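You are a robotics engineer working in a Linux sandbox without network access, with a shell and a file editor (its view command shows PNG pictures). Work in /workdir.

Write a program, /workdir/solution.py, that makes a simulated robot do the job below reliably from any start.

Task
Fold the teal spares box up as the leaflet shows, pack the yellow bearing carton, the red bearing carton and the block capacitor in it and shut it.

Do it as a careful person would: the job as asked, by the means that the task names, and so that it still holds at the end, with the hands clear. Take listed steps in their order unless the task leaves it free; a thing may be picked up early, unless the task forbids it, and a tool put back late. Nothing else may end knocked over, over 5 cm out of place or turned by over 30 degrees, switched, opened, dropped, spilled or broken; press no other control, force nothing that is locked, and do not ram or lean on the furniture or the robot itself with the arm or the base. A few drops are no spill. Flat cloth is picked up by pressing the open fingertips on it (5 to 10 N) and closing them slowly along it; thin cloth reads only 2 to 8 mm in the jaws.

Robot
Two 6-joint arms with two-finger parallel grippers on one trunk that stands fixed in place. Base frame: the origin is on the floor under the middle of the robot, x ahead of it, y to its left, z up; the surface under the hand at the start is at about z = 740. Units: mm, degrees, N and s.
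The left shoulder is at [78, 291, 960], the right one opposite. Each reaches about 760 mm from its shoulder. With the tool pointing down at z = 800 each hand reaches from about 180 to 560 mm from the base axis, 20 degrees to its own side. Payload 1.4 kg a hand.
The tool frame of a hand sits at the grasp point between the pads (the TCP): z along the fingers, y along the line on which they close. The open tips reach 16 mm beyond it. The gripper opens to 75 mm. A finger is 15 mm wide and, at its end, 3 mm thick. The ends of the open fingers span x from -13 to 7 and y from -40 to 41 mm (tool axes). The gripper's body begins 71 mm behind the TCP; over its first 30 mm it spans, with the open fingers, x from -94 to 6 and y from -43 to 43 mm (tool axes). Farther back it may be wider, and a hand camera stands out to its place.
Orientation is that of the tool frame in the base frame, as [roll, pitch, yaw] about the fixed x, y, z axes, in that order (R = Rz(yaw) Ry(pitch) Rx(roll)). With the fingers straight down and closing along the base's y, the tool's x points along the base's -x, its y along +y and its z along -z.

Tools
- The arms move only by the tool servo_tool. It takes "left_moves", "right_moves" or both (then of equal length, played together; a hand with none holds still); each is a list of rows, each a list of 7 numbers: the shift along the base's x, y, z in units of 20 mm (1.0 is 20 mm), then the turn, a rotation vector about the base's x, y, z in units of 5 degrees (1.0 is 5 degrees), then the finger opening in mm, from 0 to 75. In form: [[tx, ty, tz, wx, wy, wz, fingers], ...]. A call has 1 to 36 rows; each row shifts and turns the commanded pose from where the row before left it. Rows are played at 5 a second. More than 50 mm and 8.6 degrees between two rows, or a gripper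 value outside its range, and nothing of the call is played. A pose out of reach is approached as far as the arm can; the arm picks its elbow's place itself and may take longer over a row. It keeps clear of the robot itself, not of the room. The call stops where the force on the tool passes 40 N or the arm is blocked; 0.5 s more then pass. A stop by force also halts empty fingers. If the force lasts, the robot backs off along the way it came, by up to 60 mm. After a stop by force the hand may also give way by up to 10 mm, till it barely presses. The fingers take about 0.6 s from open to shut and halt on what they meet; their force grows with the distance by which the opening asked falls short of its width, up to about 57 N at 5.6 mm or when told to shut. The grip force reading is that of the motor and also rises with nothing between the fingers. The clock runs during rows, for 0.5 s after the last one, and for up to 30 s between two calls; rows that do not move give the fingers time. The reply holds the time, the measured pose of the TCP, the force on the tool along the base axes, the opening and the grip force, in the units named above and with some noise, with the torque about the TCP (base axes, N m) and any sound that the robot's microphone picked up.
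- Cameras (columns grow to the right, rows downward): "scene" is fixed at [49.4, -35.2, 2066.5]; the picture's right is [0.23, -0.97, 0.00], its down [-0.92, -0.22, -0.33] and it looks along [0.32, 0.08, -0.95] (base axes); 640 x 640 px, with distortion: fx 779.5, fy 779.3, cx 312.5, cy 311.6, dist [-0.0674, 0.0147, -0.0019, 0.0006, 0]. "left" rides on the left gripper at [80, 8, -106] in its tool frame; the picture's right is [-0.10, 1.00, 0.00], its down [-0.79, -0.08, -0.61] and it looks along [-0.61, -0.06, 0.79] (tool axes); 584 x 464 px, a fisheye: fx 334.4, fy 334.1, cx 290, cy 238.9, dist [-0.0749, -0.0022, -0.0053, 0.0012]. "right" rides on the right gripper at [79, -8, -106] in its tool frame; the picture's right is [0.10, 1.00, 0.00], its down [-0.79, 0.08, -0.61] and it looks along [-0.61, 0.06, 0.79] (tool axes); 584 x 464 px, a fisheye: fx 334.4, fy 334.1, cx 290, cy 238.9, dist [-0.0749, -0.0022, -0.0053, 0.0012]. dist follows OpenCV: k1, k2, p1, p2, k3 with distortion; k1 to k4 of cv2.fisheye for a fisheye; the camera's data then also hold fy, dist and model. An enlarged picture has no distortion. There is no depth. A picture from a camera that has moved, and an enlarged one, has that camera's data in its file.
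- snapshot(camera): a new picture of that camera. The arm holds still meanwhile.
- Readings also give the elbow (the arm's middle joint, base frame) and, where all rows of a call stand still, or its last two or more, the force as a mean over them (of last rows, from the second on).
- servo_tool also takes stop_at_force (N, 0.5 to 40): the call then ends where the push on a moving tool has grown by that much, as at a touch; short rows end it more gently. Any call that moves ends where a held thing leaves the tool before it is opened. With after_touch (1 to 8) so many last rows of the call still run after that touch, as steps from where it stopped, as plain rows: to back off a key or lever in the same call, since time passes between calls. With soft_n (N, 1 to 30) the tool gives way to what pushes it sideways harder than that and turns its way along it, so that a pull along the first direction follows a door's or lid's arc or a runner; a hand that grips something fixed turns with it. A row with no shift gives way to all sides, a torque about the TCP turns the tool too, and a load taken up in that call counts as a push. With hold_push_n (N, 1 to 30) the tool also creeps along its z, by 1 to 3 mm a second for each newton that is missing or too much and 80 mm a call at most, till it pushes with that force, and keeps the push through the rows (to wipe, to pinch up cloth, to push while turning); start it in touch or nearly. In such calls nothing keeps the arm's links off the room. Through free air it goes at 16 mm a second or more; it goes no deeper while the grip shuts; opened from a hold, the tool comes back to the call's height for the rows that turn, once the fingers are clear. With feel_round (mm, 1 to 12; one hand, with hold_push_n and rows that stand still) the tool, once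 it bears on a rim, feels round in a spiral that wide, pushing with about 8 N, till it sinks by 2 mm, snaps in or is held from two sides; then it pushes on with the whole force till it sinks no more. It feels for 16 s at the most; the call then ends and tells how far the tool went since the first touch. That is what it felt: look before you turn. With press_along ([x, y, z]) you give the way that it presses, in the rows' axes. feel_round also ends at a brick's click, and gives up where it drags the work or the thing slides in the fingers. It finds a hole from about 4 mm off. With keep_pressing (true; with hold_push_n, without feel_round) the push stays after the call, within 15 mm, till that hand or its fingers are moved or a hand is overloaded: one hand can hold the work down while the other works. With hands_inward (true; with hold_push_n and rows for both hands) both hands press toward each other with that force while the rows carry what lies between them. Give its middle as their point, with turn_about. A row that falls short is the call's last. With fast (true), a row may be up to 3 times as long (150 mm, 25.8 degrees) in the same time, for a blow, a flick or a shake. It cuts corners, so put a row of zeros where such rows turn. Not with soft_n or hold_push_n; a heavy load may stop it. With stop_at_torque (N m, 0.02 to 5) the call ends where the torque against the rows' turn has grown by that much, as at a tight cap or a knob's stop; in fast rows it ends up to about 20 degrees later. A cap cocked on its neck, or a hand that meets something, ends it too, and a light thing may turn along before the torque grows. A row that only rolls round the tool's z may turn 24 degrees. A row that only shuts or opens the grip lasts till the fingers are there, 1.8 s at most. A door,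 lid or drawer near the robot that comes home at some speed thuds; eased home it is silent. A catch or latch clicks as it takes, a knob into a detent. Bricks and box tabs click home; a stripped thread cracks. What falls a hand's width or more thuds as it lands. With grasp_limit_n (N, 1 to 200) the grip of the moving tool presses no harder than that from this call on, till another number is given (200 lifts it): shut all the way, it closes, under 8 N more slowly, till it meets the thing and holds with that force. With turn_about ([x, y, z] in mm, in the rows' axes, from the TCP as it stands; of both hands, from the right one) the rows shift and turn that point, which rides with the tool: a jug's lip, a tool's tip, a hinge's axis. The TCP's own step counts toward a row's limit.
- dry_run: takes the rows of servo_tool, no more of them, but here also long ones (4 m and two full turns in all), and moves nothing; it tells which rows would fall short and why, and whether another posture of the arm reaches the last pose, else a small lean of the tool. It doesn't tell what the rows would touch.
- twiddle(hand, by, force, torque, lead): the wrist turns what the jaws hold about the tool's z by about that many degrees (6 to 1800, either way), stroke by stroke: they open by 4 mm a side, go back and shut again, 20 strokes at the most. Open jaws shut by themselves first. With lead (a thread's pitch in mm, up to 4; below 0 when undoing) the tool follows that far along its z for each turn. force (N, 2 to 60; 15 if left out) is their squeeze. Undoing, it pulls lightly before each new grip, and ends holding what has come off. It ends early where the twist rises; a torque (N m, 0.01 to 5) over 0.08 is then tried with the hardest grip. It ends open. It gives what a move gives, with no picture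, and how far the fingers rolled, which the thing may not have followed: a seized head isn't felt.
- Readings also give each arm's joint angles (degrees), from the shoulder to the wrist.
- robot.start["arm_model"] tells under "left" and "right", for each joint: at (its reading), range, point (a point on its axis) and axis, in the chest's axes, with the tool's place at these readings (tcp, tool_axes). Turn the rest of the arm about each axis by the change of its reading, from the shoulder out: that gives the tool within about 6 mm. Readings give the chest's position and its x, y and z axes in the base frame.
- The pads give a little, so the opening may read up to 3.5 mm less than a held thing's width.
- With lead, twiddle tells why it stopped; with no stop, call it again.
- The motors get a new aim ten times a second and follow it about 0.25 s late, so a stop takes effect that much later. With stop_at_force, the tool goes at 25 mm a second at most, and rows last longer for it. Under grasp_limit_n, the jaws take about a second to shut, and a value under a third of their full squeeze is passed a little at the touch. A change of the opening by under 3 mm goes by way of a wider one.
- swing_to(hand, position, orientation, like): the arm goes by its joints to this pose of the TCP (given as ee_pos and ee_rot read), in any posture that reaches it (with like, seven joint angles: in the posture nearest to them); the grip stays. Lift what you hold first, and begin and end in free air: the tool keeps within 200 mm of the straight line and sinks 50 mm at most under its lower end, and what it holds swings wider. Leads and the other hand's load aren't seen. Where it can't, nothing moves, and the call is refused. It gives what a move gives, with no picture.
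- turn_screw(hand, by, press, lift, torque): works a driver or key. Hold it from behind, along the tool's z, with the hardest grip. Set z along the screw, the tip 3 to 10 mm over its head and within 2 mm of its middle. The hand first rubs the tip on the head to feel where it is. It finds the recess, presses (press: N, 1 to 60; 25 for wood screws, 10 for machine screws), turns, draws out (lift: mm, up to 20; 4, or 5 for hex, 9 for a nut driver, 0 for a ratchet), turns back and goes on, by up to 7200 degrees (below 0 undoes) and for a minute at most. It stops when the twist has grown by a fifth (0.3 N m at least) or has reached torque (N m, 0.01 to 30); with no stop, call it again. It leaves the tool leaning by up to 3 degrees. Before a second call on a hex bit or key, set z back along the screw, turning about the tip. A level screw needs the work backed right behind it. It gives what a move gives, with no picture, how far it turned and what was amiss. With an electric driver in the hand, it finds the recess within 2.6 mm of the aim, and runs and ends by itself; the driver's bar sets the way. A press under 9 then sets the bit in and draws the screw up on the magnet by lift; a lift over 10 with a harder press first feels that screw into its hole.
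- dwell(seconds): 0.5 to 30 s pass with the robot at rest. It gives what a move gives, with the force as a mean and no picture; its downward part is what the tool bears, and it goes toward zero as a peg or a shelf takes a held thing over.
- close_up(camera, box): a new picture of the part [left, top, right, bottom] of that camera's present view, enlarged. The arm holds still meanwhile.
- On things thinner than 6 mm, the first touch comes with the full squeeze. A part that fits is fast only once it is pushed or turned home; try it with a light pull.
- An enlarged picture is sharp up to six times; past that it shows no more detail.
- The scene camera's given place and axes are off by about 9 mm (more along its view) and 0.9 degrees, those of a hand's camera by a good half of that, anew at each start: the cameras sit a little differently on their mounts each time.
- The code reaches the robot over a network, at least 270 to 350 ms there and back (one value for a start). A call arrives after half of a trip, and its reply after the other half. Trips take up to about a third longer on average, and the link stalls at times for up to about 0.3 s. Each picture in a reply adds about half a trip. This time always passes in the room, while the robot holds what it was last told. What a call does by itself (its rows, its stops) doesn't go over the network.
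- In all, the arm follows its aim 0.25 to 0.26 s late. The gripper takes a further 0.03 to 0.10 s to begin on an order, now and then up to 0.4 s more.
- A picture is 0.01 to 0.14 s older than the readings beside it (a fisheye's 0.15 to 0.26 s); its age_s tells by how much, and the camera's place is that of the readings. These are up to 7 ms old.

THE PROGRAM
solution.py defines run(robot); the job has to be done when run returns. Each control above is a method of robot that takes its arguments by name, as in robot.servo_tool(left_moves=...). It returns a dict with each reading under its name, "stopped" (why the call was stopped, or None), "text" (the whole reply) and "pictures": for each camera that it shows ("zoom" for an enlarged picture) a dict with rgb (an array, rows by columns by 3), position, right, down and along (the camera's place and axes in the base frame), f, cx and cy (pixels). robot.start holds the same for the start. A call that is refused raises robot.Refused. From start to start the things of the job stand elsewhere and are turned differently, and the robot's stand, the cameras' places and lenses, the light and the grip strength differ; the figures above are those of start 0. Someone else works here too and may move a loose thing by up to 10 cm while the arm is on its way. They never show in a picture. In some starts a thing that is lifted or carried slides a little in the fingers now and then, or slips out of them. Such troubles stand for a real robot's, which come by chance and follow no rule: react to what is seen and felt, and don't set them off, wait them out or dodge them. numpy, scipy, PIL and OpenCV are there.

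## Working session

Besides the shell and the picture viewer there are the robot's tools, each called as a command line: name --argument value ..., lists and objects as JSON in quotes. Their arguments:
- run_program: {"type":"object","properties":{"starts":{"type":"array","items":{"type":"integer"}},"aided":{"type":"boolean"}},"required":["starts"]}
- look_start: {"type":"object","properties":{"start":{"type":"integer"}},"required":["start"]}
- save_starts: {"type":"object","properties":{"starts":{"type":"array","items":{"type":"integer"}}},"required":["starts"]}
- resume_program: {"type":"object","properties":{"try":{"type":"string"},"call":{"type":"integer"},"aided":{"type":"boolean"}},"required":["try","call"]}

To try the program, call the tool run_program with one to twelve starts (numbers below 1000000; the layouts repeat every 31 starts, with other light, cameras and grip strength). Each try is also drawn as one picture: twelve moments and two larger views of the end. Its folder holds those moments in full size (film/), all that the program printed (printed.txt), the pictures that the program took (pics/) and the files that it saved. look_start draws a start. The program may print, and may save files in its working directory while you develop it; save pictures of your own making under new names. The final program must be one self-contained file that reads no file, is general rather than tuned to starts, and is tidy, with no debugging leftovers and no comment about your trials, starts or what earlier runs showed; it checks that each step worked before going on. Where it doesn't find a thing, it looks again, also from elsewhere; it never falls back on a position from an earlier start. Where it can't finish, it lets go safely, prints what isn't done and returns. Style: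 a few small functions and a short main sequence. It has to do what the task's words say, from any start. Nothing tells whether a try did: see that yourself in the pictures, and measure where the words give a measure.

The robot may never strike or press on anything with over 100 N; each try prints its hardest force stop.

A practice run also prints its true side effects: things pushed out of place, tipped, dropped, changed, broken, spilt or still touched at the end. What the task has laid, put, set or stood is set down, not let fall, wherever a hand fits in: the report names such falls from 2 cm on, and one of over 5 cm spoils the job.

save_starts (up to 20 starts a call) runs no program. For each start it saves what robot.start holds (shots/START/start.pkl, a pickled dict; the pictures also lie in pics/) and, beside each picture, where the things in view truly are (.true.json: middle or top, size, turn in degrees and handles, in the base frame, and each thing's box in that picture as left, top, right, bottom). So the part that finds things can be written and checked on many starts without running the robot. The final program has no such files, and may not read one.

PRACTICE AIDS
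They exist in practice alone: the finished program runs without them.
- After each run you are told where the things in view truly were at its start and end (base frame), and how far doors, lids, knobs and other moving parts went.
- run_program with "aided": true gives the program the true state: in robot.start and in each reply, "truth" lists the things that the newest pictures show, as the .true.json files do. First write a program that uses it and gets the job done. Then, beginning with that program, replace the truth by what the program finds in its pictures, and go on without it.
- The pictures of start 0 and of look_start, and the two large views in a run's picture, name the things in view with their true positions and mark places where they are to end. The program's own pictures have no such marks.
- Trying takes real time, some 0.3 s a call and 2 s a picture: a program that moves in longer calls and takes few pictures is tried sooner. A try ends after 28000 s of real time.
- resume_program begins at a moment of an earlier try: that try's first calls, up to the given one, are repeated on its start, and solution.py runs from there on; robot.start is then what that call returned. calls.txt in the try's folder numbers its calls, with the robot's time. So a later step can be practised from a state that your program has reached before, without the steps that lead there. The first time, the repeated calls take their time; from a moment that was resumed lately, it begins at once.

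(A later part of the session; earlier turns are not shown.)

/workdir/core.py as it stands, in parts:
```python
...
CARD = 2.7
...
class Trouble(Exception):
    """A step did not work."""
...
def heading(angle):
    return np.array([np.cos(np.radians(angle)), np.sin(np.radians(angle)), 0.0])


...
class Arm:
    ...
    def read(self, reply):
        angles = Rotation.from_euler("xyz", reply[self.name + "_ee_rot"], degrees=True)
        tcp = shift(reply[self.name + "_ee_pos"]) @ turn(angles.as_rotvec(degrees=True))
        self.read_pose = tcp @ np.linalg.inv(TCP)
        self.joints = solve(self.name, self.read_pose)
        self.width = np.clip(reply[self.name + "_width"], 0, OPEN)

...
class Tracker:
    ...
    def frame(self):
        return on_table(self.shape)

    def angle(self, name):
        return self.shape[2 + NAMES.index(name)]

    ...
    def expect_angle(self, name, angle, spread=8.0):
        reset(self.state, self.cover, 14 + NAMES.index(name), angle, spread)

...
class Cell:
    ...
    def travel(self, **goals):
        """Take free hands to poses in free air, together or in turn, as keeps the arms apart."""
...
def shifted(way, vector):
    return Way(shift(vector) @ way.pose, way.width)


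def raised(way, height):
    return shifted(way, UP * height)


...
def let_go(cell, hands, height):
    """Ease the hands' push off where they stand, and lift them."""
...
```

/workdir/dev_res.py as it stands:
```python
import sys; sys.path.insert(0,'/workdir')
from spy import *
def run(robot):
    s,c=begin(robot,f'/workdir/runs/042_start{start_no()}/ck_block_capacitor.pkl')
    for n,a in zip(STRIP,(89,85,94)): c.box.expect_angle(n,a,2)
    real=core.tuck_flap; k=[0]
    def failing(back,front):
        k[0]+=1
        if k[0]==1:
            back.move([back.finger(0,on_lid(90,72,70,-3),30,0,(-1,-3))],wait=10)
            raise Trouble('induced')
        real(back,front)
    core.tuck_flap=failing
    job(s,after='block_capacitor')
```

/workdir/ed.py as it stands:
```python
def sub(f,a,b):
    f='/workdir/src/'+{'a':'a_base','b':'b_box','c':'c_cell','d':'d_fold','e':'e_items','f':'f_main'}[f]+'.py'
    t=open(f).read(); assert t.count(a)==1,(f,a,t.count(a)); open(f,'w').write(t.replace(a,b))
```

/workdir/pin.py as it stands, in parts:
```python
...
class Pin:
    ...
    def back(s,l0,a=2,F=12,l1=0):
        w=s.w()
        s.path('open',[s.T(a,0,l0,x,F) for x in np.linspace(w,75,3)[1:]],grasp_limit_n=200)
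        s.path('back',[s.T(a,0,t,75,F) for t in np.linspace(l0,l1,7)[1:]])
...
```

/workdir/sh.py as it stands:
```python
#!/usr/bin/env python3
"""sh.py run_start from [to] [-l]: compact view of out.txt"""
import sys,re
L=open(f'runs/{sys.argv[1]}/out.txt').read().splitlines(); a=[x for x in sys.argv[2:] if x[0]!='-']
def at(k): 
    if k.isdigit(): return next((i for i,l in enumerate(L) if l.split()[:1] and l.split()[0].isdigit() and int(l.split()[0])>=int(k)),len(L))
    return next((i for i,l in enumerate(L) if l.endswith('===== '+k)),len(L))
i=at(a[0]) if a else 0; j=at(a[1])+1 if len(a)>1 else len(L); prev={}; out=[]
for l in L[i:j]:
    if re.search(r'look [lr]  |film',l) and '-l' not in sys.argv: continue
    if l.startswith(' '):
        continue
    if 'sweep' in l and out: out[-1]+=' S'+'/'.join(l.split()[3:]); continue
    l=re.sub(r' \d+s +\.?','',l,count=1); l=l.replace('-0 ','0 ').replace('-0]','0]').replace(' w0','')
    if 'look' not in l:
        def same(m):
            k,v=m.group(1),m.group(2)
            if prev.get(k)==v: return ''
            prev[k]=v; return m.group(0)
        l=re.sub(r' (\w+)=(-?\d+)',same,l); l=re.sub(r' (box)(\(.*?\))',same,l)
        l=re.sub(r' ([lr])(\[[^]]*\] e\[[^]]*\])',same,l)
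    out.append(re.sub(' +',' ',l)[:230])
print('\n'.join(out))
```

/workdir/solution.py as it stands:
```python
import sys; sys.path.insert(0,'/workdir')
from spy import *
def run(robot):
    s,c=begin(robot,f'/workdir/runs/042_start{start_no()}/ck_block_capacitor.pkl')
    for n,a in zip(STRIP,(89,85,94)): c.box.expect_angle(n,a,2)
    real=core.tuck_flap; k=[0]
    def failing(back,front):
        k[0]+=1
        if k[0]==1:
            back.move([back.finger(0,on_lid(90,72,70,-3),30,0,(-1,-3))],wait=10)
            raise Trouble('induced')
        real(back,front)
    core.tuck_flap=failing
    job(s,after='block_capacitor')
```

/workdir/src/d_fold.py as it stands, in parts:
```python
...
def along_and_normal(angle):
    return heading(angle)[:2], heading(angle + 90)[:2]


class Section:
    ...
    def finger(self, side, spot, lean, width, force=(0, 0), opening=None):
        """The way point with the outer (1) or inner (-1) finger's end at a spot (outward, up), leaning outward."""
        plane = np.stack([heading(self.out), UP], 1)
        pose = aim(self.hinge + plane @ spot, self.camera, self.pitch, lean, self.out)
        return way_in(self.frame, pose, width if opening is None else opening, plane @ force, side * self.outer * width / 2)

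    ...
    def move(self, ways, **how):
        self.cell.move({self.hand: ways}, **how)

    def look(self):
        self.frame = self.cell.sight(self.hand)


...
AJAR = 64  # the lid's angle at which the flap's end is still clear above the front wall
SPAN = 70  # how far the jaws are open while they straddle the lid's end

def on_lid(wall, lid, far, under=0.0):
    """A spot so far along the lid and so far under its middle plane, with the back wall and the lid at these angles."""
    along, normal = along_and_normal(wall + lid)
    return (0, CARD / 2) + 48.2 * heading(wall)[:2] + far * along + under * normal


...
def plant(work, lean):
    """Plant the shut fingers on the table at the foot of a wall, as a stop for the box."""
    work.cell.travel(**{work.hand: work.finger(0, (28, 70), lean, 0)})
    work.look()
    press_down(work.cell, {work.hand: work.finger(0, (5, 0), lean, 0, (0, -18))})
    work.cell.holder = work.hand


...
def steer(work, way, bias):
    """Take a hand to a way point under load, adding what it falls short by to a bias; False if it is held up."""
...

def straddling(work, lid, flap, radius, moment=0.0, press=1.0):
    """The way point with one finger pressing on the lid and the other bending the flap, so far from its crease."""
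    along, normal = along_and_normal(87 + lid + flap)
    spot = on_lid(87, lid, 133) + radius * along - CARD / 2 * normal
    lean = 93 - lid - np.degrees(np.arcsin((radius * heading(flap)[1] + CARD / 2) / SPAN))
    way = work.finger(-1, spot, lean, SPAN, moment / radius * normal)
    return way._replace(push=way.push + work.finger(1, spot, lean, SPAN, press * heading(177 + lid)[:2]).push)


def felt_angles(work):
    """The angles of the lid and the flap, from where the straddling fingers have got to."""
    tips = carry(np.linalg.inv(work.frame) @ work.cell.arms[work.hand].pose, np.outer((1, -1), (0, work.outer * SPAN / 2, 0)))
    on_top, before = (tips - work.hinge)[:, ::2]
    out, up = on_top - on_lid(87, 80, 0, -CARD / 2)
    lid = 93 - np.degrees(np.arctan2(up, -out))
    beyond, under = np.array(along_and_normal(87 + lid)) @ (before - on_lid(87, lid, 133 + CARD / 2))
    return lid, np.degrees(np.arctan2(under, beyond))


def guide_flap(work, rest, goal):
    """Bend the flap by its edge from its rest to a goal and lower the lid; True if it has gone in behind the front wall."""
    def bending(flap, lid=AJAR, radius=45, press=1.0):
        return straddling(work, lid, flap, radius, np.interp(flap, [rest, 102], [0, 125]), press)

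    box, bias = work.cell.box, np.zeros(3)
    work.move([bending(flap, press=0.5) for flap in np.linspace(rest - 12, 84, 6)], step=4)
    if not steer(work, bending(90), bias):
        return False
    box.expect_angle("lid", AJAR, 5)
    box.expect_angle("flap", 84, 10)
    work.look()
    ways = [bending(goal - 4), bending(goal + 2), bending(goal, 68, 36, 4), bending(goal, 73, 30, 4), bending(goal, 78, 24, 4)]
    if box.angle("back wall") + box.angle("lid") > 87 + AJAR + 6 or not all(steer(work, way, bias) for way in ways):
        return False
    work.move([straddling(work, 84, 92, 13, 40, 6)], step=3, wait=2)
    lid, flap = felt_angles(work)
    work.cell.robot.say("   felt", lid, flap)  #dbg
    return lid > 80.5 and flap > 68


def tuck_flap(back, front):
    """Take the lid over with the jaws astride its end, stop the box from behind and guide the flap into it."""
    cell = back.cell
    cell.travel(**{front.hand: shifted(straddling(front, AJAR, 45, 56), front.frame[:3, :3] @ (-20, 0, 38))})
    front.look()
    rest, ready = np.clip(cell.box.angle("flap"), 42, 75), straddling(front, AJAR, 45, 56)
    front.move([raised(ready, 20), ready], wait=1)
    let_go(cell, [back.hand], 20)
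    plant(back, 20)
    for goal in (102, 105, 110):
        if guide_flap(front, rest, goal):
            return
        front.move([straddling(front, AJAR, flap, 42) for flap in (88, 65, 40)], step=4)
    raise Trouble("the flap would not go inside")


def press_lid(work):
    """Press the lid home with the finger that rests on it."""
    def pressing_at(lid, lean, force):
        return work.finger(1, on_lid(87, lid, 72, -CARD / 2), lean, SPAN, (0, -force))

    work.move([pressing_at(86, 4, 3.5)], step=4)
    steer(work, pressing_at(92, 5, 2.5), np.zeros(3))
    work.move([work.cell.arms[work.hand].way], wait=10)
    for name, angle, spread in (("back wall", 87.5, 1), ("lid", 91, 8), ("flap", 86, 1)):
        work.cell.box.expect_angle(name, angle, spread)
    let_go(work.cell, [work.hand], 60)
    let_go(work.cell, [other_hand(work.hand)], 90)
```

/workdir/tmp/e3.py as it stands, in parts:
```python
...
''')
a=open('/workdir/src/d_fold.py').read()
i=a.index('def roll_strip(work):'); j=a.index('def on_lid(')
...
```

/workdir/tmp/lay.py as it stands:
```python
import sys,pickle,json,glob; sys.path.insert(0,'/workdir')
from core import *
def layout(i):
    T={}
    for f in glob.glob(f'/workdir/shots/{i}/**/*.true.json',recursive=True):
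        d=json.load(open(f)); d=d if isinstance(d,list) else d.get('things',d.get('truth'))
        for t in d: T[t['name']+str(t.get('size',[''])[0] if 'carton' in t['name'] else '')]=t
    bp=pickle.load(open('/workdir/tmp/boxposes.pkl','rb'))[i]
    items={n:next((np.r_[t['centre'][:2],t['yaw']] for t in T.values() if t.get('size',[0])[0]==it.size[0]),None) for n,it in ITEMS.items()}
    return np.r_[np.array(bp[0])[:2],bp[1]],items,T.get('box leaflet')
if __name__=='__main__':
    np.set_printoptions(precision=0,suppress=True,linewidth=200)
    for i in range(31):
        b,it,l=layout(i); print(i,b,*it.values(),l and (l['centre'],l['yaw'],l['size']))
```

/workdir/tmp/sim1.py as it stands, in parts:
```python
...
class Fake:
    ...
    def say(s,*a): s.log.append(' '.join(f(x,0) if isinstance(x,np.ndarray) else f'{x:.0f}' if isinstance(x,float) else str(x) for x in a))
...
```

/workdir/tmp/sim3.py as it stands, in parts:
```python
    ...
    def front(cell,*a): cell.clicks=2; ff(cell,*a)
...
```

```bash
cd /workdir; cat src/c_cell.py
```

```text
# ---------------------------------------------------------------- moving and looking

CRUISE = TABLE + 85
HOMES = {"left": Way(aim((330, 290, CRUISE + 60), 180), OPEN), "right": Way(aim((330, -290, CRUISE + 60), 180), OPEN)}


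def other_hand(hand):
    return HANDS[hand == "left"]


def leaflet_gap(points, free=0.0):
    """How far points are from the corner of the table where the leaflet stands; up to x = free it is known not to."""
    return np.maximum(max(free, 570) + 0.3 * (points[..., 2] - TABLE) - points[..., 0], -30 - points[..., 1])


def trunk_gap(points):
    """How far the balls of an arm stay from the robot's chest and shoulders."""
    x, y, z = np.moveaxis(points, -1, 0)
    gaps = np.minimum(np.maximum(x - 165, z - 868), np.maximum(np.hypot(x - 60, np.abs(y) - 300) - 66, z - 1050))
    return (gaps - BALLS[:, 4]).min(-1)


def comfort(hand, poses, free=0.0):
    """How far, in about mm, an arm stays from its joints' limits, the trunk, the wall and the leaflet at each pose."""
    points = balls(hand, solve(hand, np.asarray(poses)))
    gaps = np.minimum(550 - points[..., 1], leaflet_gap(points, free)) - BALLS[:, 4]
    return np.min([2 * joint_margins(hand, poses), trunk_gap(points), gaps.min(-1)], 0)


def route(hand, start, end, height):
    """Way points from one free pose to another, above a height where they lie apart."""
    if np.linalg.norm((end.pose - start.pose)[:2, 3]) < 12 and np.linalg.norm(turn_between(start.pose, end.pose)) < 12:
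        return line(start, end, 25)
    first, last = (shift(UP * max(height - way.pose[2, 3], 0)) @ way.pose for way in (start, end))
    joints = solve(hand, np.array([first, last]), 17)
    count = int(max(np.linalg.norm((last - first)[:3, 3]) / 40, np.linalg.norm(np.ptp(joints, axis=0)[3:]) / 8)) + 1
    ways = [Way(first, start.width)]
    for share in np.arange(1, count + 1) / count:
        pose = chain(hand, joints[0] + share * (joints[1] - joints[0]))[6]
        pose[:3, 3] = blend(first, last, share)[:3, 3]
        ways.append(Way(pose, end.width))
    return line(start, ways[0], 25) + ways[1:] + line(ways[-1], end, 20)


def side_by_side(routes):
    """The way points of the hands as pairs; a hand that is done waits."""
    length = max(map(len, routes.values()))
    return [{hand: ways[min(step, len(ways) - 1)] for hand, ways in routes.items()} for step in range(length)]


class Cell:
    """The robot and what it knows of the box."""

    def __init__(self, robot):
        self.robot = robot
        self.arms = {hand: Arm(hand, robot.start) for hand in HANDS}
        self.gains = {camera: colour_gains(picture) for camera, picture in robot.start["pictures"].items()}
        self.box = Tracker(self.arms)
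        self.cruise = dict.fromkeys(HANDS, CRUISE)
        self.shunned = set()
        self.holder = None
        self.carrier = None
        self.items = {}
        self.clicks = 0
        self.trouble = None

    def play(self, routes, grip=200):
        """Play the hands' way points together."""
        rows = {hand: [] for hand in routes}
        for ways in side_by_side(routes):
            parts = {hand: self.arms[hand].rows(way) for hand, way in ways.items()}
            for hand, part in parts.items():
                rows[hand] += part + [[0] * 6 + part[0][6:]] * (max(map(len, parts.values())) - len(part))
        for first in range(0, max(map(len, rows.values())), 36):
            moves = {hand + "_moves": part[first:first + 36] for hand, part in rows.items()}
            reply = self.robot.servo_tool(**moves, grasp_limit_n=grip)
            for arm in self.arms.values():
                arm.read(reply)
            self.robot.played(self, routes, first + 36 >= max(map(len, rows.values())))  #dbg
            self.clicks += reply["text"].count("click")
            if reply["stopped"]:
                for arm in self.arms.values():
                    arm.restart()
                raise Trouble("a move was stopped: " + reply["stopped"])
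            if "hand out of reach" in reply["text"]:
                for arm in self.arms.values():
                    if np.linalg.norm((arm.way.pose - arm.pose)[:3, 3]) > 15:
                        arm.restart()
                    arm.adrift = True
                self.robot.say(reply["text"][reply["text"].index("hand out of reach") - 30:][:200])  #dbg
                raise Trouble("a hand could not get where it should")

    def move(self, plans, step=6.0, wait=0, grip=200):
        """Move hands in step through way points, by so many mm a row; a holding hand leans against the other's push."""
        if self.holder and self.holder not in plans:
            hold, (ways,) = self.arms[self.holder].way, plans.values()
            plans = {**plans, self.holder: [hold._replace(push=np.r_[-way.push[:2] / 2, hold.push[2:]]) for way in ways]}
        routes = {hand: [self.arms[hand].way] for hand in plans}
        for goals in side_by_side(plans):
            count = max(steps_between(routes[hand][-1], goal, step) for hand, goal in goals.items())
            for hand, goal in goals.items():
                routes[hand] += between(routes[hand][-1], goal, count)
        self.play({hand: ways[1:] + ways[-1:] * wait for hand, ways in routes.items()}, grip)

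    def settle(self, arm):
        """In free air, make the robot's command a known one again by naming it outright."""
        arm.restart()
        angles = Rotation.from_matrix(arm.command[:3, :3]).as_euler("xyz", degrees=True)
        with suppress(self.robot.Refused):
            arm.read(self.robot.swing_to(hand=arm.name, position=arm.command[:3, 3].tolist(), orientation=angles.tolist()))
            arm.adrift = False

    def room(self, stages):
        """The routes for stages of goals, and how near the arms come to each other on them."""
        now = {hand: arm.way for hand, arm in self.arms.items()}
        plans, passed = [], []
        for goals in stages:
            plans.append({hand: route(hand, now[hand], goal, self.cruise[hand]) for hand, goal in goals.items()})
            for ways in side_by_side(plans[-1]):
                now.update(ways)
                joints = np.array([solve(hand, now[hand].pose) for hand in HANDS])
                passed += [joints, joints - [arm.offsets for arm in self.arms.values()]]
        return clearance(*np.moveaxis(passed, 1, 0)).min(), plans

    def travel(self, **goals):
        """Take free hands to poses in free air, together or in turn, as keeps the arms apart."""
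        for hand in goals:
            if self.arms[hand].adrift:
                self.settle(self.arms[hand])
        turns = [{hand: goal} for hand, goal in goals.items()]
        choices = [[goals], turns, turns[::-1]]
        if len(goals) == 2:
            choices += [[{hand: HOMES[hand]}] + order for hand, order in zip(goals, (turns[::-1], turns))]
        options = []
        for stages in choices:
            options.append(self.room(stages))
            if options[-1][0] > 22:
                break
        for routes in max(options, key=lambda option: option[0])[1]:
            self.play({hand: ways + ways[-1:] for hand, ways in routes.items()})

    def send(self, hand, goal):
        """Take one hand to a pose and the other out of its way."""
        self.travel(**{hand: goal, other_hand(hand): HOMES[other_hand(hand)]})

    def picture(self, camera):
        reply = self.robot.snapshot(camera=camera)
        self.clicks += reply["text"].count("click")
        return View(balanced(reply["pictures"][camera], self.gains[camera]))

    def first_views(self):
        return {camera: View(balanced(picture, self.gains[camera])) for camera, picture in self.robot.start["pictures"].items()}

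    def look(self, hand):
        """Bring the box's shape up to date from a hand's camera."""
        view = self.picture(hand)
        self.robot.looking(self, hand, view)  #dbg
        self.box.update(self.arms[hand], view)
        self.robot.looked(self, hand)  #dbg

    def sight(self, hand):
        """The box's frame as a hand finds it now; it has to be about where it was expected."""
        expected = self.box.place
        self.look(hand)
        if np.linalg.norm((self.box.place - expected) * [1, 1, 2.6]) > 40:
            raise Trouble("the box is not where it was")
        return self.box.frame


def way_in(frame, pose, width, force=(0, 0, 0), finger=0.0):
    """A way point from a pose and force in a frame, both meant for a point so far along the jaws."""
    pose, force = frame @ pose, frame[:3, :3] @ force
    return Way(pose @ shift([0, -finger, 0]), width, np.r_[force, np.cross(pose[:3, 1] * finger, force)])


def overlooking(hand, point):
    """The way point of an open hand at a point, with its camera toward its shoulder."""
    x, y, _ = SHOULDERS[hand] - point
    return Way(aim(point, np.degrees(np.arctan2(y, x)), np.interp(np.hypot(x, y), [420, 600], [0, 28])), OPEN)


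def shifted(way, vector):
    return Way(shift(vector) @ way.pose, way.width)


def raised(way, height):
    return shifted(way, UP * height)


def press_down(cell, goals):
    """Lower hands gently on to what lies under them and build up their push."""
    cell.move({hand: [raised(way, 9)] for hand, way in goals.items()}, step=16)
    cell.move({hand: [raised(way, 0), way._replace(push=way.push / 6), way] for hand, way in goals.items()}, step=3.5)


def let_go(cell, hands, height):
    """Ease the hands' push off where they stand, and lift them."""
    plans, cell.holder = {}, None
    for hand in hands:
        arm = cell.arms[hand]
        eased = raised(arm.way, 0)
        eased.pose[:2, 3] = arm.pose[:2, 3]
        plans[hand] = [eased, raised(eased, 6), raised(eased, height)]
    cell.move(plans, step=18)


def lifting_off(arm, height):
    eased = Way(arm.pose, min(arm.width + 12, OPEN))
    return [eased._replace(width=arm.way.width), eased, eased, raised(eased, max(height - eased.pose[2, 3], 0))]


def withdraw(cell):
    """Set down what a hand still carries, let go of whatever the hands touch, and lift them straight up."""
    carrier, cell.carrier, cell.holder = cell.arms.get(cell.carrier), None, None
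    if carrier and carrier.width > 20:
        with suppress(Trouble):
            cell.move({carrier.name: [raised(Way(carrier.pose, 0), TABLE + 2 - carrier.pose[2, 3])]}, wait=2, grip=30)
    for hands in (HANDS, HANDS[:1], HANDS[1:], HANDS):
        with suppress(Trouble):
            cell.move({hand: lifting_off(cell.arms[hand], cell.cruise[hand]) for hand in hands}, step=10)
            if hands == HANDS:
                return


@contextmanager
def recovering(cell):
    """Go on after something that fails, with both hands withdrawn."""
    try:
        yield
    except Trouble as trouble:
        cell.robot.say("TROUBLE", trouble, getattr(cell.box, "last", ""))  #dbg
        cell.robot.film()  #dbg
        cell.trouble = trouble
        withdraw(cell)


def persist(cell, action, check, tries=4):
    """Repeat an action till a check shows that it has worked."""
    for _ in range(tries):
        cell.trouble = Trouble("it did not come out as it should")
        with recovering(cell):
            action()
        with recovering(cell):
            if check():
                return
        cell.robot.say("AGAIN") if tries < 10 else 0  #dbg
    raise cell.trouble


def look_down(cell, hand):
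    cell.send(hand, overlooking(hand, carry(cell.box.frame, (-20, 0, 215))))
    cell.look(hand)


def survey(cell, hand):
    """Look at the box from where a hand is, or else from high above it with either hand."""
    with suppress(Trouble):
        return cell.look(hand)
    cell.robot.say("SURVEY", cell.box.last)  #dbg
    with suppress(Trouble):
        return look_down(cell, hand)
    return look_down(cell, other_hand(hand))


def sweep(cell, hand, ways, stride):
    """Lead a hand along an arc, a stride ahead of where it has got to, and push harder when it falls behind."""
    def progress():
        return np.argmin([np.linalg.norm((way.pose - cell.arms[hand].pose)[:3, 3]) for way in ways])

    last, done, effort = len(ways) - 1, progress(), 1.0
    for _ in range(last // stride + 12):
        target = min(done + stride, last)
        middle = ways[(done + target + 1) // 2]
        push = middle.push * min(effort, 22 / np.linalg.norm(middle.push[:3]))
        cell.move({hand: [middle._replace(push=push), ways[target]._replace(push=push)]}, step=9)
        done = progress()
        cell.robot.say("   sweep", target, done, effort)  #dbg
        if done > target + 70:
            raise Trouble("a finger slipped off a panel")
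        if done >= last - 3 or (done >= last - 7 and effort > 1.15):
            return
        effort = np.clip(effort + (target - done - 1) / (3 * stride), 0.8, 2.6)
    raise Trouble("a panel would not bend far enough")


def learn_mount(cell, hand):
    """Learn a camera's place on its hand from the fingers, seen alike against two parts of the blank."""
    arm, seen = cell.arms[hand], []
    for spot in ((0, 0), (12, 12), (-12, -12), (-30, 0), (30, 0), (0, 25), (0, -25), (170, 0), (190, 0)):
        with recovering(cell):
            cell.send(hand, overlooking(hand, carry(cell.box.frame, (*spot, 55))))
        zoom = balanced(cell.robot.close_up(camera=hand, box=[130, 95, 460, 390])["pictures"]["zoom"], cell.gains[hand])
        ends = [find_finger_end(zoom, pixel) for pixel in project(zoom, arm.lens, FINGER_ENDS)]
        cell.robot.say("ends", hand, ends)  #dbg
        if any(end is None for end in ends):
            view = cell.picture(hand)
            cell.box.expect_place(search_box([(view, cell.box.eye(arm, view))], cell.box.shape, np.arange(-180, 180, 4)))
            continue
        for earlier in seen:
            if np.abs(earlier - ends).max() < 1.3:
                arm.mount = fit_mount(zoom, arm.lens, (earlier + ends) / 2)
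                return
        seen.append(np.array(ends))
    raise Trouble("the fingers were not seen against the blank")


def find_box(cell):
    """Find the flat blank in the first pictures, then with each hand from near by."""
    views = [(view, camera_pose(view.picture)) for view in cell.first_views().values()]
    cell.box.expect_place(search_box(views, cell.box.shape, np.arange(-180, 180, 4)))
    for hand in HANDS:
        learn_mount(cell, hand)
        survey(cell, hand)


# ---------------------------------------------------------------- sliding the blank

PRESS_SPOTS = [(0, 0), (-45, 0), (-150, 0), (-150, 45), (-150, -45), (95, 0), (170, 0), (225, 0),
               (0, 100), (0, -100), (-95, 100), (-95, -100), (92, 100), (92, -100)]
TABLE_NEAR = 280


def swept_by(path):
    """The points of the table that the flat blank covers along a path."""
    points = np.r_[RIM_POINTS[::2], np.pad(PRESS_SPOTS, ((0, 0), (0, 1)))]
    return np.concatenate([carry(on_table(place), points) for place in path])


def slide_path(start, goal):
    """Places from a start to a goal, in a bow that keeps the lid's end from swinging out toward the leaflet."""
    goal = np.r_[goal[:2], start[2] + wrap(goal[2] - start[2])]
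    straight = np.linspace(start, goal, int(np.linalg.norm((goal - start) * [1, 1, 2.6]) / 10) + 2)
    bow = np.outer(np.sin(np.linspace(0, np.pi, len(straight))), [-0.55, -0.83, 0])
    known = swept_by([start, goal])[:, :2] + 6
    for depth in range(0, 200, 10):
        path = straight + depth * bow
        points = swept_by(path[::2])
        if (points[leaflet_gap(points) < 0, None, :2] < known).all(-1).any(-1).all() or path[:, 0].min() < 290:
            break
    return path


def pressing(hand, path, spot, force=14.0):
    """The poses and pushes of a hand that takes a spot of the blank along a path, leaning back where it is far."""
    track = np.array([carry(on_table(place), (*spot, CARD)) for place in path])
    reach, ahead = SHOULDERS[hand] - track, np.gradient(track, axis=0)
    leans = np.interp(np.hypot(reach[:, 0], reach[:, 1]), [400, 520], [0, 14])
    poses = [aim(point, 180, 0, lean, np.degrees(np.arctan2(y, x))) for point, lean, (x, y, _) in zip(track, leans, reach)]
    pushes = force * (0.62 * ahead / (np.linalg.norm(ahead, axis=1)[:, None] + 1e-9) - UP)
    return np.array(poses), np.pad(pushes, ((0, 0), (0, 3)))


def postures(arm, path, spot):
    """Along a path: whether a hand can press on a spot, and its commanded joints when lifted, in touch and pushing."""
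    poses, pushes = pressing(arm.name, path, spot)
    lifted, joints = shift(UP * (CRUISE - TABLE)) @ poses, solve(arm.name, poses)
    commands = np.array([solve(arm.name, lifted, 17), joints, joints + give(arm.name, joints, pushes)]) - arm.offsets
    usable = (joint_margins(arm.name, poses) > 10) & (joint_margins(arm.name, lifted) > -4) & (poses[:, 0, 3] > TABLE_NEAR)
    return usable & (trunk_gap(balls(arm.name, commands)).min(0) > 8), commands


def plan_stroke(cell, path):
    """How far along a path two hands can take the blank at best, and by which spots; those that have failed come last."""
    lefts, rights = ({spot: postures(arm, path, spot) for spot in PRESS_SPOTS} for arm in cell.arms.values())
    options = []
    for (left, (left_can, left_joints)), (right, (right_can, right_joints)) in product(lefts.items(), rights.items()):
        span = np.linalg.norm(np.subtract(left, right))
        if span > 165 and left_can[0] and right_can[0]:
            count = np.argmin(np.r_[left_can & right_can & (clearance(left_joints, right_joints).min(0) > 18), False])
            if count > 1 and clearance(left_joints[:2, None, 0], right_joints[:2, 0]).min() > 14:
                failed = len(cell.shunned & {*zip(HANDS, (left, right))})
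                options.append((-failed, count, min(span, 300) - abs(left[1]) - abs(right[1]), left, right))
    if not options:
        raise Trouble("the blank cannot be reached with both hands")
    _, count, _, *spots = max(options)
    return count, dict(zip(HANDS, spots))


def slide(cell, goal):
    """Take the flat blank one stroke toward a place by pressing on it with both hands."""
    start = cell.box.place
    path = slide_path(start, goal + [0, 0, np.clip(0.2 * wrap(goal[2] - start[2]), -8, 8)])
    count, spots = plan_stroke(cell, path)
    cell.shunned.update(spots.items())
    cell.robot.say("slide", start, path[count - 1], count, len(path), *spots.values())  #dbg
    cell.travel(**{hand: Way(shift(UP * 40) @ pressing(hand, path, spot)[0][0], 0) for hand, spot in spots.items()})
    landing, stroke = {}, {}
    for hand, spot in spots.items():
        cell.sight(hand)
        poses, pushes = pressing(hand, path[:count] + np.linspace(cell.box.place - start, [0, 0, 0], count), spot)
        landing[hand] = Way(poses[0], 0, pushes[0] * [0, 0, 1, 0, 0, 0])
        stroke[hand] = [Way(pose, 0, push) for pose, push in zip(poses, pushes)]
        stroke[hand] += stroke[hand][-1:] + [landing[hand]._replace(pose=poses[-1])]
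    press_down(cell, landing)
    cell.box.expect_place(path[count - 1])
    cell.move(stroke, step=8)
    cell.shunned.clear()
    let_go(cell, HANDS, 40)
```

```bash
cd /workdir; ls 045_start147 045_start147/* | head -40; cat tk.sh; cat spy.py; ls tmp/*.py tmp/src_ctx13
```

```text
#!/bin/bash
./sh.py $1 $2 $3 | cut -c1-150 | grep -v "^[0-9]*look" | sed -E 's/ r\[[^]]*\] e\[[^]]*\]//; s/ w6[0-9]//; s/ F\[[^]]*-18\]//; s/ (rbe|lbe|rfe|lfe|ls|rs|rlw|llw|wt|iw|fw)=[0-9]*//g' | awk '/steer/{printf " |%s", substr($0,9); next}{printf "\n%s", $0}'
"""dev harness: logs, checkpoints"""
import sys,os,re,pickle,time,copy; sys.path.insert(0,'/workdir')
import numpy as np
from core import *
import core
np.set_printoptions(precision=1,suppress=True,linewidth=220)
def start_no(): return int(re.search(r'start(\d+)',os.getcwd()).group(1))
def short(n): return ''.join(w[0] for w in n.split()) if ' ' in n else n
def f(a,p=1): return '['+' '.join(f'{x:.{p}f}' for x in a)+']'
class Spy:
    def __init__(s,robot,n=0):
        s.r=robot; s.variant=0; s.start=robot.start; s.n=n; s.out=open('out.txt','w'); s.last=robot.start; s.looks=[]; s.moves=[]; s.truth={}; s.t=0; s.cell=None; s.Refused=robot.Refused; s.note(robot.start)
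    def __getattr__(s,k):
        fn=getattr(s.r,k)
        def call(**kw):
            r=fn(**kw); s.n+=1; s.last=r; s.t=r.get('time',s.t)
            s.note(r)
            return r
        return call
    def note(s,r):
        for t in r.get('truth',[]): s.truth[t['name']+str(t.get('size',[''])[0] if 'carton' in t['name'] else '')]=t
    def item(s,name):
        t=[t for t in s.truth.values() if t.get('size',[0])[0]==ITEMS[name].size[0]]
        return f(np.r_[t[0]['centre'],t[0]['yaw']%180,t[0]['tilt']],0) if t else '-'
    def ang(s):
        o=''
        for t in s.last.get('truth',[]):
            if t['name']=='teal spares box': o=f"box({t['centre'][0]:.0f},{t['centre'][1]:.0f},{t['centre'][2]-741:.0f},{wrap(t['yaw']+90):.0f},t{t['tilt']}) "+o
            if 'now' in t and abs(t['now'])>1.5: o+=f"{short(t['name'][16:])}={t['now']:.0f} "
        return o
    def say(s,*a): print(f'{s.n} {s.t:.0f}s',*[f(x) if isinstance(x,np.ndarray) else f'{x:.1f}' if isinstance(x,float) else x for x in a],file=s.out,flush=True)
    def played(s,cell,routes,done):
        o=''; B=np.linalg.inv(cell.box.frame)
        for h in routes:
            a=cell.arms[h]; p=(B@a.pose)[:3,3]; o+=f" {h[0]}{f(p,0)}"+(f" e{f(p-(B@a.way.pose)[:3,3],0)}" if done else '')+f" w{a.width:.0f}"+(f" F{f(B[:3,:3]@a.way.push[:3],0)}" if a.way.push.any() else '')
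            if done: s.moves.append((s.n,h,a.joints,a.wanted,a.slack.copy(),0,a.way.push,a.adrift,s.last[h+'_ft_force']))
        snd=[l for l in s.last['text'].splitlines() if re.search('sound|click|thud|short|heard|snap|micro',l,re.I)]
        s.say('  .'+o,s.ang(),(s.last['stopped'] or '')[:150],' '.join(snd)[:200])
    def looking(s,cell,hand,view):
        a=cell.arms[hand]; s.looks.append(dict(n=s.n,hand=hand,state=cell.box.state.copy(),cover=cell.box.cover.copy(),mount=a.mount,lens=a.lens,truth=copy.deepcopy(s.truth),likely=list(cell.box.guesses),pic={k:(cv2.imencode('.png',v)[1] if k=='rgb' else v) for k,v in view.picture.items()}))
    def looked(s,cell,hand):
        b=cell.box; s.looks[-1]['after']=b.state.copy(); s.say('look',hand[0],b.last[0],b.last[1],str(b.last[2]).replace(',',''),f(b.shape[:3]),'off',f(cell.arms[hand].offsets),' '.join(f'{short(n)}={b.angle(n):.0f}' for n in NAMES[1:] if abs(b.angle(n))>2))
    def film(s,r=190,p=(0,0,20)):
        sc=s.scene; q=carry(s.cell.box.frame,p); c=project(sc,camera_pose(sc),q); k=r*sc['f']/np.linalg.norm(q-sc['position'])
        s.close_up(camera='scene',box=[int(x) for x in np.clip([c[0]-k,c[1]-k,c[0]+k,c[1]+k],0,639)]); s.say('film')
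    def check(s,name):
        c=s.cell; r=c.robot; c.robot=None; pickle.dump((s.n,c,s.scene),open(f'ck_{name}.pkl','wb')); c.robot=r; s.say('=====',name); s.dump()
    def dump(s): pickle.dump((s.looks,s.moves),open('log.pkl','wb'))
def begin(robot,ck=None):
    s=Spy(robot)
    if ck:
        s.n,cell,s.scene=pickle.load(open(ck,'rb')); cell.robot=s; cell.__dict__.setdefault('items',{}); cell.__dict__.setdefault('clicks',0); cell.__dict__.setdefault('carrier',None); b=cell.box; b.shape=b.state[12:]
        for i,a in enumerate(cell.arms.values()): a.offsets=b.state[6*i:6*i+6]
    else: cell=Cell(s); s.scene={k:v for k,v in robot.start['pictures']['scene'].items() if k!='rgb'}
    s.cell=cell
    return s,cell
def steps(s,seq,after=None,tries=1):
    import traceback
    names=[n for n,_ in seq]; bad=0
    for n,fn in seq[names.index(after)+1 if after else 0:]:
        try: fn()
        except Trouble as e:
            s.say('TROUBLE',e); bad+=1
            try: s.film(); withdraw(s.cell)
            except Trouble as e: s.say('TROUBLE2',e); break
            if bad>tries: break
        except Exception: s.say('EXC',traceback.format_exc()[-700:]); break
        s.check(n)
    s.dump()
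def job(s,after=None,until=None,extra=()):
    """run core.STEPS with checkpoints"""
    import traceback
    seq=[(n.replace(' ','_').split('_bearing')[0],fn,n) for _,fn,n in STEPS]; names=[q[0] for q in seq]
    for key,fn,n in seq[names.index(after)+1 if after else 0:names.index(until)+1 if until else None]:
        s.cell.box.guesses+=likely_angles(n)
        try: fn(s.cell,n)
        except Trouble as e: s.say('GAVE UP',key,e); break
        except Exception: s.say('EXC',traceback.format_exc()[-900:]); break
        s.check(key)
    else: s.say('ALL DONE')
    if not until:
        with recovering(s.cell): withdraw(s.cell); s.cell.travel(**HOMES)
    s.dump()
tmp/blk.py
tmp/cal1.py
tmp/cal2.py
tmp/col.py
tmp/col2.py
tmp/d1.py
tmp/dry.py
tmp/e1.py
tmp/e2.py
tmp/e3.py
tmp/e4.py
tmp/evl.py
tmp/exp_ratchet.py
tmp/fake.py
tmp/far.py
tmp/forces.py
tmp/fp.py
tmp/fr.py
tmp/geo.py
tmp/it1.py
tmp/it2.py
tmp/it3.py
tmp/lay.py
tmp/lid1.py
tmp/look1.py
tmp/look2.py
tmp/mnt.py
tmp/nips.py
tmp/o3.py
tmp/o4.py
tmp/opt1.py
tmp/opt2.py
tmp/opt3.py
tmp/opt4.py
tmp/opt5.py
tmp/or2.py
tmp/ortho.py
tmp/ortho_all.py
tmp/ov.py
tmp/plan.py
tmp/plan2.py
tmp/plot1.py
tmp/pr.py
tmp/q1.py
tmp/q2.py
tmp/q3.py
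tmp/q4.py
tmp/q5.py
tmp/q6.py
tmp/q7.py
tmp/q8.py
tmp/q9.py
tmp/reach.py
tmp/s1.py
tmp/s1sum.py
tmp/s2.py
tmp/show.py
tmp/sim1.py
tmp/sim2.py
tmp/sim3.py
tmp/sim4.py
tmp/sim5.py
tmp/slides.py
tmp/solid.py
tmp/stiff.py
tmp/t1.py
tmp/t2.py
tmp/tab.py
tmp/tips.py
tmp/wb.py

tmp/src_ctx13:
a_base.py
b_box.py
c_cell.py
d_fold.py
e_items.py
f_main.pyls: cannot access '045_start147': No such file or directory
ls: cannot access '045_start147/*': No such file or directory
```

```bash
cd /workdir; ./tk.sh 045_start147 358 | cut -c1-220 | head -90
```

```text
359 w40 l[-69 -1 77] e[-1 -1 0] w40 box(361,85,0,-84,t0) lf=54 
361 l[-68 -3 27] e[0 -3 0] w40 
362 l[-69 -1 24] e[-1 -1 -2] w9 F[0 0 -4] box(363,83,1,-84,t0) 
364 w40 l[-79 -10 24] e[-1 -1 -2] w9 F[0 0 -4] box(362,83,1,-84,t0) 
365 w2 l[-79 -10 25] e[-1 -1 -2] w9 F[0 0 -4] box(362,83,0,-84,t0) lf=63 
366 r[209 -2 134] w2 F[0 0 2] l[-78 -10 24] w9 F[0 0 -4] box(362,82,2,-84,t1) lf=61 lid=12 
367 w2 F[0 0 2] l[-78 -10 24] e[0 -1 -2] w9 F[0 0 -4] 
368 w2 l[-78 -9 24] e[0 0 -2] w9 F[0 0 -4] box(363,82,1,-84,t0) lf=63 lid=2 
369 w44 l[-78 -10 24] e[0 -1 -2] w9 F[0 0 -4] lf=54 
370 w70 w9 F[0 0 -4] 
371 w70 F[-4 0 0] l[-77 -11 24] e[1 -1 -2] w9 F[2 0 -4] box(363,83,1,-84,t0) lid=4 bw=18  S10/12/1.0
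372 w70 F[-3 0 0] l[-77 -11 24] e[1 -2 -2] w9 F[1 0 -4] lid=8 bw=26  S22/24/0.9
373 w70 F[-2 0 0] l[-78 -10 24] e[0 -1 -2] w9 F[1 0 -4] lid=11 bw=35  S34/35/0.8
374 w70 F[-1 0 1] w9 F[1 0 -4]  S45/46/0.8
375 w70 F[-1 0 1] w9 F[1 0 -4]  S56/57/0.8
376 w70 F[-1 0 0] w9 F[1 0 -4] lid=10  S67/68/0.8
377 w70 F[-1 0 0] w9 F[1 0 -4] bw=83  S78/79/0.8
378 w70 F[-1 0 -1] w9 F[1 0 -4] lf=55 lid=22 bw=88 
379 l[-193 -10 72] e[-2 -3 0] w28 box(363,83,0,-84,t0) 
380 w70 F[0 0 -2] lf=54 lid=63 bw=90 
381 F[-1 0 -3] box(361,88,0,-85,t0) lid=60 
382 l[-77 -1 143] e[-1 -1 1] 
384 l[-58 -3 105] e[-3 -3 -1] F[0 0 -1] lid=62 
385 
386 
388 
389 
390 l[-35 -3 93] e[0 0 0] F[2 0 -2] box(361,87,0,-85,t0) bw=86 lf=73 lid=66 
391 l[-28 -3 89] e[2 0 -2] F[3 0 -3] lf=86 lid=67  | [-2.4 0.0 1.5] [0.0 0.0 0.0] 63.8 94.6 [0.4 -0.8 0.1]
392 l[-29 -2 89] e[4 0 -2] F[3 0 -3]  | [-1.6 0.0 1.3] [-1.9 0.0 1.2] 63.9 93.1 [0.4 -0.8 0.1]
393 l[-30 -2 90] e[4 0 -3] F[3 0 -3]  | [-0.9 0.0 1.0] [-3.2 0.0 2.2] 64.0 91.4 [0.4 -0.8 0.1]
395 l[-26 -2 88] e[1 -2 -3] F[3 0 -3] box(362,88,0,-86,t0) lf=95 lid=66  | [2.1 0.0 0.4] [-3.2 0.0 2.2] 64.7 92.8 [0.1 -0.6 0.1]
396 l[-25 -2 88] e[1 -2 -4] F[3 0 -3] lf=97  | [1.0 -0.0 1.0] [-1.5 0.0 2.5] 64.8 95.2 [-0.1 -0.5 0.2]
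397 l[-22 -2 86] e[1 -2 -3] F[4 0 -3] box(363,87,0,-86,t0) lf=103  | [0.5 0.0 0.7] [-1.5 0.0 2.5] 64.5 101.5 [-0.1 -0.3 0.1]
399 l[-26 -2 70] e[1 -2 -4] F[4 0 -4] lf=107 lid=76  | [0.4 0.0 1.9] [-1.5 0.0 2.5] 74.4 102.2 [0.1 -0.4 0.2]
400 l[-26 -2 70] e[1 -2 -6] F[4 0 -4]  | [0.2 0.0 1.7] [-1.2 0.0 4.1] 74.2 102.4 [0.1 -0.3 0.2]
401 l[-25 -2 72] e[1 -2 -5] F[4 0 -4] box(363,88,0,-86,t0) lf=106 lid=75  | [-0.1 0.0 -0.3] [-1.1 0.0 5.4] 72.6 102.6 [0.3 -0.4 0.2]
402 l[-26 -2 68] e[1 -2 -4] F[4 0 -5] lid=77  | [-0.1 0.0 -1.6] [-1.1 0.0 5.4] 76.5 101.8 [0.1 -0.7 0.1]
403 l[-26 -2 67] e[1 -2 -4] F[4 0 -5] lid=78  | [-0.2 0.0 -0.5] [-1.1 0.0 4.2] 77.4 102.3 [-0.1 -0.6 0.1]
404 l[-29 -2 59] e[0 -2 -2] F[2 0 -6] box(363,87,0,-86,t0) bw=87 lf=100 lid=86 
404felt lid 85.6 92.6
405 l[-31 -2 64] e[0 -2 1] F[0 0 -5] box(363,88,0,-86,t0) lid=85 lf=92 
406 l[-33 -2 52] e[-1 -2 -3] F[0 0 -5] bw=88 lid=95 lf=85  | [1.5 0.0 2.8] [0.0 0.0 0.0] 95.0 -66.8 [-0.0 -0.2 0.0]
407 l[-33 -2 52] e[-3 -2 -4] F[0 0 -5]  | [1.4 0.0 2.3] [1.2 0.0 2.2] 94.7 -67.0 [-0.1 0.0 -0.0]
408 l[-33 -2 53] e[-3 -2 -6] F[0 0 -5]  | [1.2 0.0 1.6] [2.3 0.0 4.0] 94.2 -67.1 [-0.1 0.1 -0.0]
409 l[-33 -2 53] e[-4 -2 -7] F[0 0 -5]  | [1.0 0.0 1.4] [3.2 0.0 5.3] 94.2 -68.4 [-0.0 0.3 -0.1]
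410 F[0 0 -5] lf=84 
411 l[-36 -3 120] e[-4 -1 0] 
412 box(363,90,0,-86,t0) 
413 l[-163 -3 32] e[-2 -3 -1] w74 w75 
415===== lid
415ALL DONE
416 l[-162 -5 86] e[-2 -1 1] w74 w75 
417 l[-196 -6 143] e[-1 -2 -2] w74 w75 
```

```bash
cd /workdir; python3 - <<'EOF'
s=open('src/d_fold.py').read()
a=s.index('def straddling(')
b=s.index('def felt_angles(')
s=s[:a]+'''def straddling(work, lid, flap, depth, push=0.0, press=1.0):
    """The way point with one finger pressing on the lid and the other's tip on the flap, so far under the lid."""
    along, normal = along_and_normal(87 + lid)
    cos, sin = heading(flap)[:2]
    spot = on_lid(87, lid, 133 + (depth * cos + CARD / 2) / sin, depth)
    lean = 93 - lid - np.degrees(np.arcsin((depth + CARD / 2) / SPAN))
    way = work.finger(-1, spot, lean, SPAN, -push * along)
    return way._replace(push=way.push + work.finger(1, spot, lean, SPAN, press * normal).push)


'''+s[b:]
a=s.index('def guide_flap(')
b=s.index('def press_lid(')
s=s[:a]+'''def bending_flap(work, lid, rest, flap):
    """The way point that bends the flap from its rest to an angle; the tip keeps to its face, short of its edge."""
    depth = np.interp(flap, [rest, 88], [min(40.3 * heading(rest)[1] - 5, 30), 30])
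    return straddling(work, lid, flap, depth, np.interp(flap, [rest + 3, 80, 89, 102], [0, 2.5, 4, 4.8]))


def guide_flap(work, ajar, rest, goal):
    """Bend the flap to a goal and lower the lid; True if the flap has gone in behind the front wall."""
    box, bias = work.cell.box, np.zeros(3)
    work.move([bending_flap(work, ajar, rest, flap) for flap in np.linspace(rest - 5, 80, 4)], step=4)
    if not steer(work, bending_flap(work, ajar, rest, 89), bias):
        return False
    box.expect_angle("lid", ajar, 5)
    box.expect_angle("flap", 86, 10)
    work.look()
    ways = [bending_flap(work, ajar, rest, flap) for flap in (goal - 6, goal)]
    ways += [straddling(work, 73, goal, 29, 4.8, 2), straddling(work, 78, goal, 23, 5.3, 4)]
    if box.angle("back wall") + box.angle("lid") > 87 + ajar + 7 or not all(steer(work, way, bias) for way in ways):
        return False
    work.move([straddling(work, 84, 92, 13, 3, 6)], step=3, wait=2)
    lid, flap = felt_angles(work)
    work.cell.robot.say("   felt", lid, flap)  #dbg
    return lid > 80.5 and flap > 68


def tuck_flap(back, front, ajar):
    """Take the lid over with the jaws astride its end, stop the box from behind and guide the flap into it."""
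    cell = back.cell
    cell.travel(**{front.hand: shifted(bending_flap(front, AJAR, 58, 45), front.frame[:3, :3] @ (-20, 0, 38))})
    front.look()
    rest = np.clip(cell.box.angle("flap"), 48, 72)
    ready = bending_flap(front, AJAR, rest, rest - 12)
    front.move([raised(ready, 20), ready], wait=1)
    let_go(cell, [back.hand], 20)
    plant(back, 20)
    for goal in (102, 105, 109):
        if guide_flap(front, ajar, rest, goal):
            return
        front.move([straddling(front, AJAR, flap, 26) for flap in (88, 65, rest - 12)], step=4, wait=5)
        ajar = AJAR + 5
    raise Trouble("the flap would not go inside")


'''+s[b:]
s=s.replace("SPAN = 70 ","SPAN = 62 ")
s=s.replace("work.move([work.cell.arms[work.hand].way], wait=10)","work.move([work.cell.arms[work.hand].way], wait=45)")
open('src/d_fold.py','w').write(s)
from ed import sub
sub('f',"tuck_flap(back, front)\n","tuck_flap(back, front, AJAR if lid < 30 else AJAR + 5)\n")
EOF
./build.py; cat tmp/sim5.py; sed -i 's/def failing(back,front)/def failing(back,front,ajar)/; s/real(back,front)/real(back,front,ajar)/' dev_res.py
```

```text
"""offline: lid kinematics"""
from sim1 import *
O=np.load('/workdir/tmp/offs.npy'); rng=np.random.default_rng(1)
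for k in range(6):
  for st in ((0,0),(50,50)):
    c=make(k); c.box.state[:12]=O[k%len(O)]
    for a in c.arms.values(): a.restart()
    c.travel(**HOMES); c.box.expect_place(STATIONS[3]+rng.uniform(-1,1,3)*[14,14,5]); c.robot.log=[]; c.clicks=2
    for n in NAMES[1:]: c.box.expect_angle(n,{'back wall':st[0],'lid':st[1],'flap':62}.get(n,90))
    c.worst=[99,99]
    try: shut(c,'lid')
    except Trouble as e: print('FAIL',e)
    print(k,st,np.round(c.worst)); print('\n'.join([l[:170] for l in c.robot.log if '!!' in l][:4]))
```

```bash
cd /workdir/tmp; timeout 500 python3 sim5.py 2>&1 | cut -c1-200; cd ..; cp dev_res.py solution.py
```

```text
0 (0, 0) [19.  8.]

0 (50, 50) [30. 11.]

1 (0, 0) [26.  8.]

1 (50, 50) [32. 16.]

2 (0, 0) [18. 10.]

2 (50, 50) [19. 13.]

3 (0, 0) [14. 12.]

3 (50, 50) [16. 15.]

4 (0, 0) [25.  8.]

4 (50, 50) [26. 15.]

5 (0, 0) [16. 10.]

5 (50, 50) [25. 13.]
```

```bash
cd /workdir/tmp; cat sim1.py | head -70
```

```text
"""offline: kinematic run of the first part on all layouts"""
import sys,pickle,time; sys.path.insert(0,'/workdir'); sys.path.insert(0,'/workdir/tmp')
from spy import *
import core
from lay import layout
class Fake:
    class Refused(Exception): pass
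    def __init__(s,start): s.start=start; s.log=[]; s.variant=0
    def say(s,*a): s.log.append(' '.join(f(x,0) if isinstance(x,np.ndarray) else f'{x:.0f}' if isinstance(x,float) else str(x) for x in a))
    def __getattr__(s,k): return lambda *a,**kw: None
def make(i):
    st=pickle.load(open(f'/workdir/shots/{i}/start.pkl','rb')); r=Fake(st); c=Cell(r); b,items,_=layout(i)
    c.box.expect_place(b); c.items={k:v.astype(float) for k,v in items.items()}; c.worst=[99,99]; c.rows=0; c.trace=[]
    def play(routes,grip=200):
        cl=[];cf=[]
        for ways in side_by_side(routes):
            for h,w in ways.items():
                a=c.arms[h]; c.rows+=len(a.rows(w))/len(ways); a.joints=a.wanted+a.flex; a.width=w.width if w.width>0 or c.carrier!=h else 40; cf.append(joint_margins(h,[w.pose])[0])
            cl.append(clearance(*[solve(h,c.arms[h].command@np.linalg.inv(TCP)) for h in HANDS]))
        c.worst=[min(c.worst[0],min(cl)),min(c.worst[1],min(cf))]; c.rows+=5
        if min(cl)<12 or min(cf)<2: r.say('  !! clear',min(cl),'margin',min(cf),*[c.arms[h].way.pose[:3,3] for h in routes],*[c.arms[h].wanted for h in routes])
    c.play=play; c.look=lambda *a,**k:None; c.settle=lambda a:None
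    return c
core.spot_item=lambda cell,name,hand: True
if __name__=='__main__':
  for i in eval(sys.argv[1]):
    c=make(i); t=time.time(); start=c.box.place; items=dict(c.items)
    c.travel(**HOMES); c.robot.log=[]
    try: bring(c,0)
    except Trouble as e: c.robot.say('FAIL',e)
    print(i,start,f'worst {c.worst[0]:.0f} {c.worst[1]:.0f} {c.rows/5:.0f}s cpu {time.time()-t:.0f}'); print('\n'.join('    '+l for l in c.robot.log))
    pickle.dump((start,items,c.items),open(f'/workdir/tmp/s1_{i}.pkl','wb'))
```

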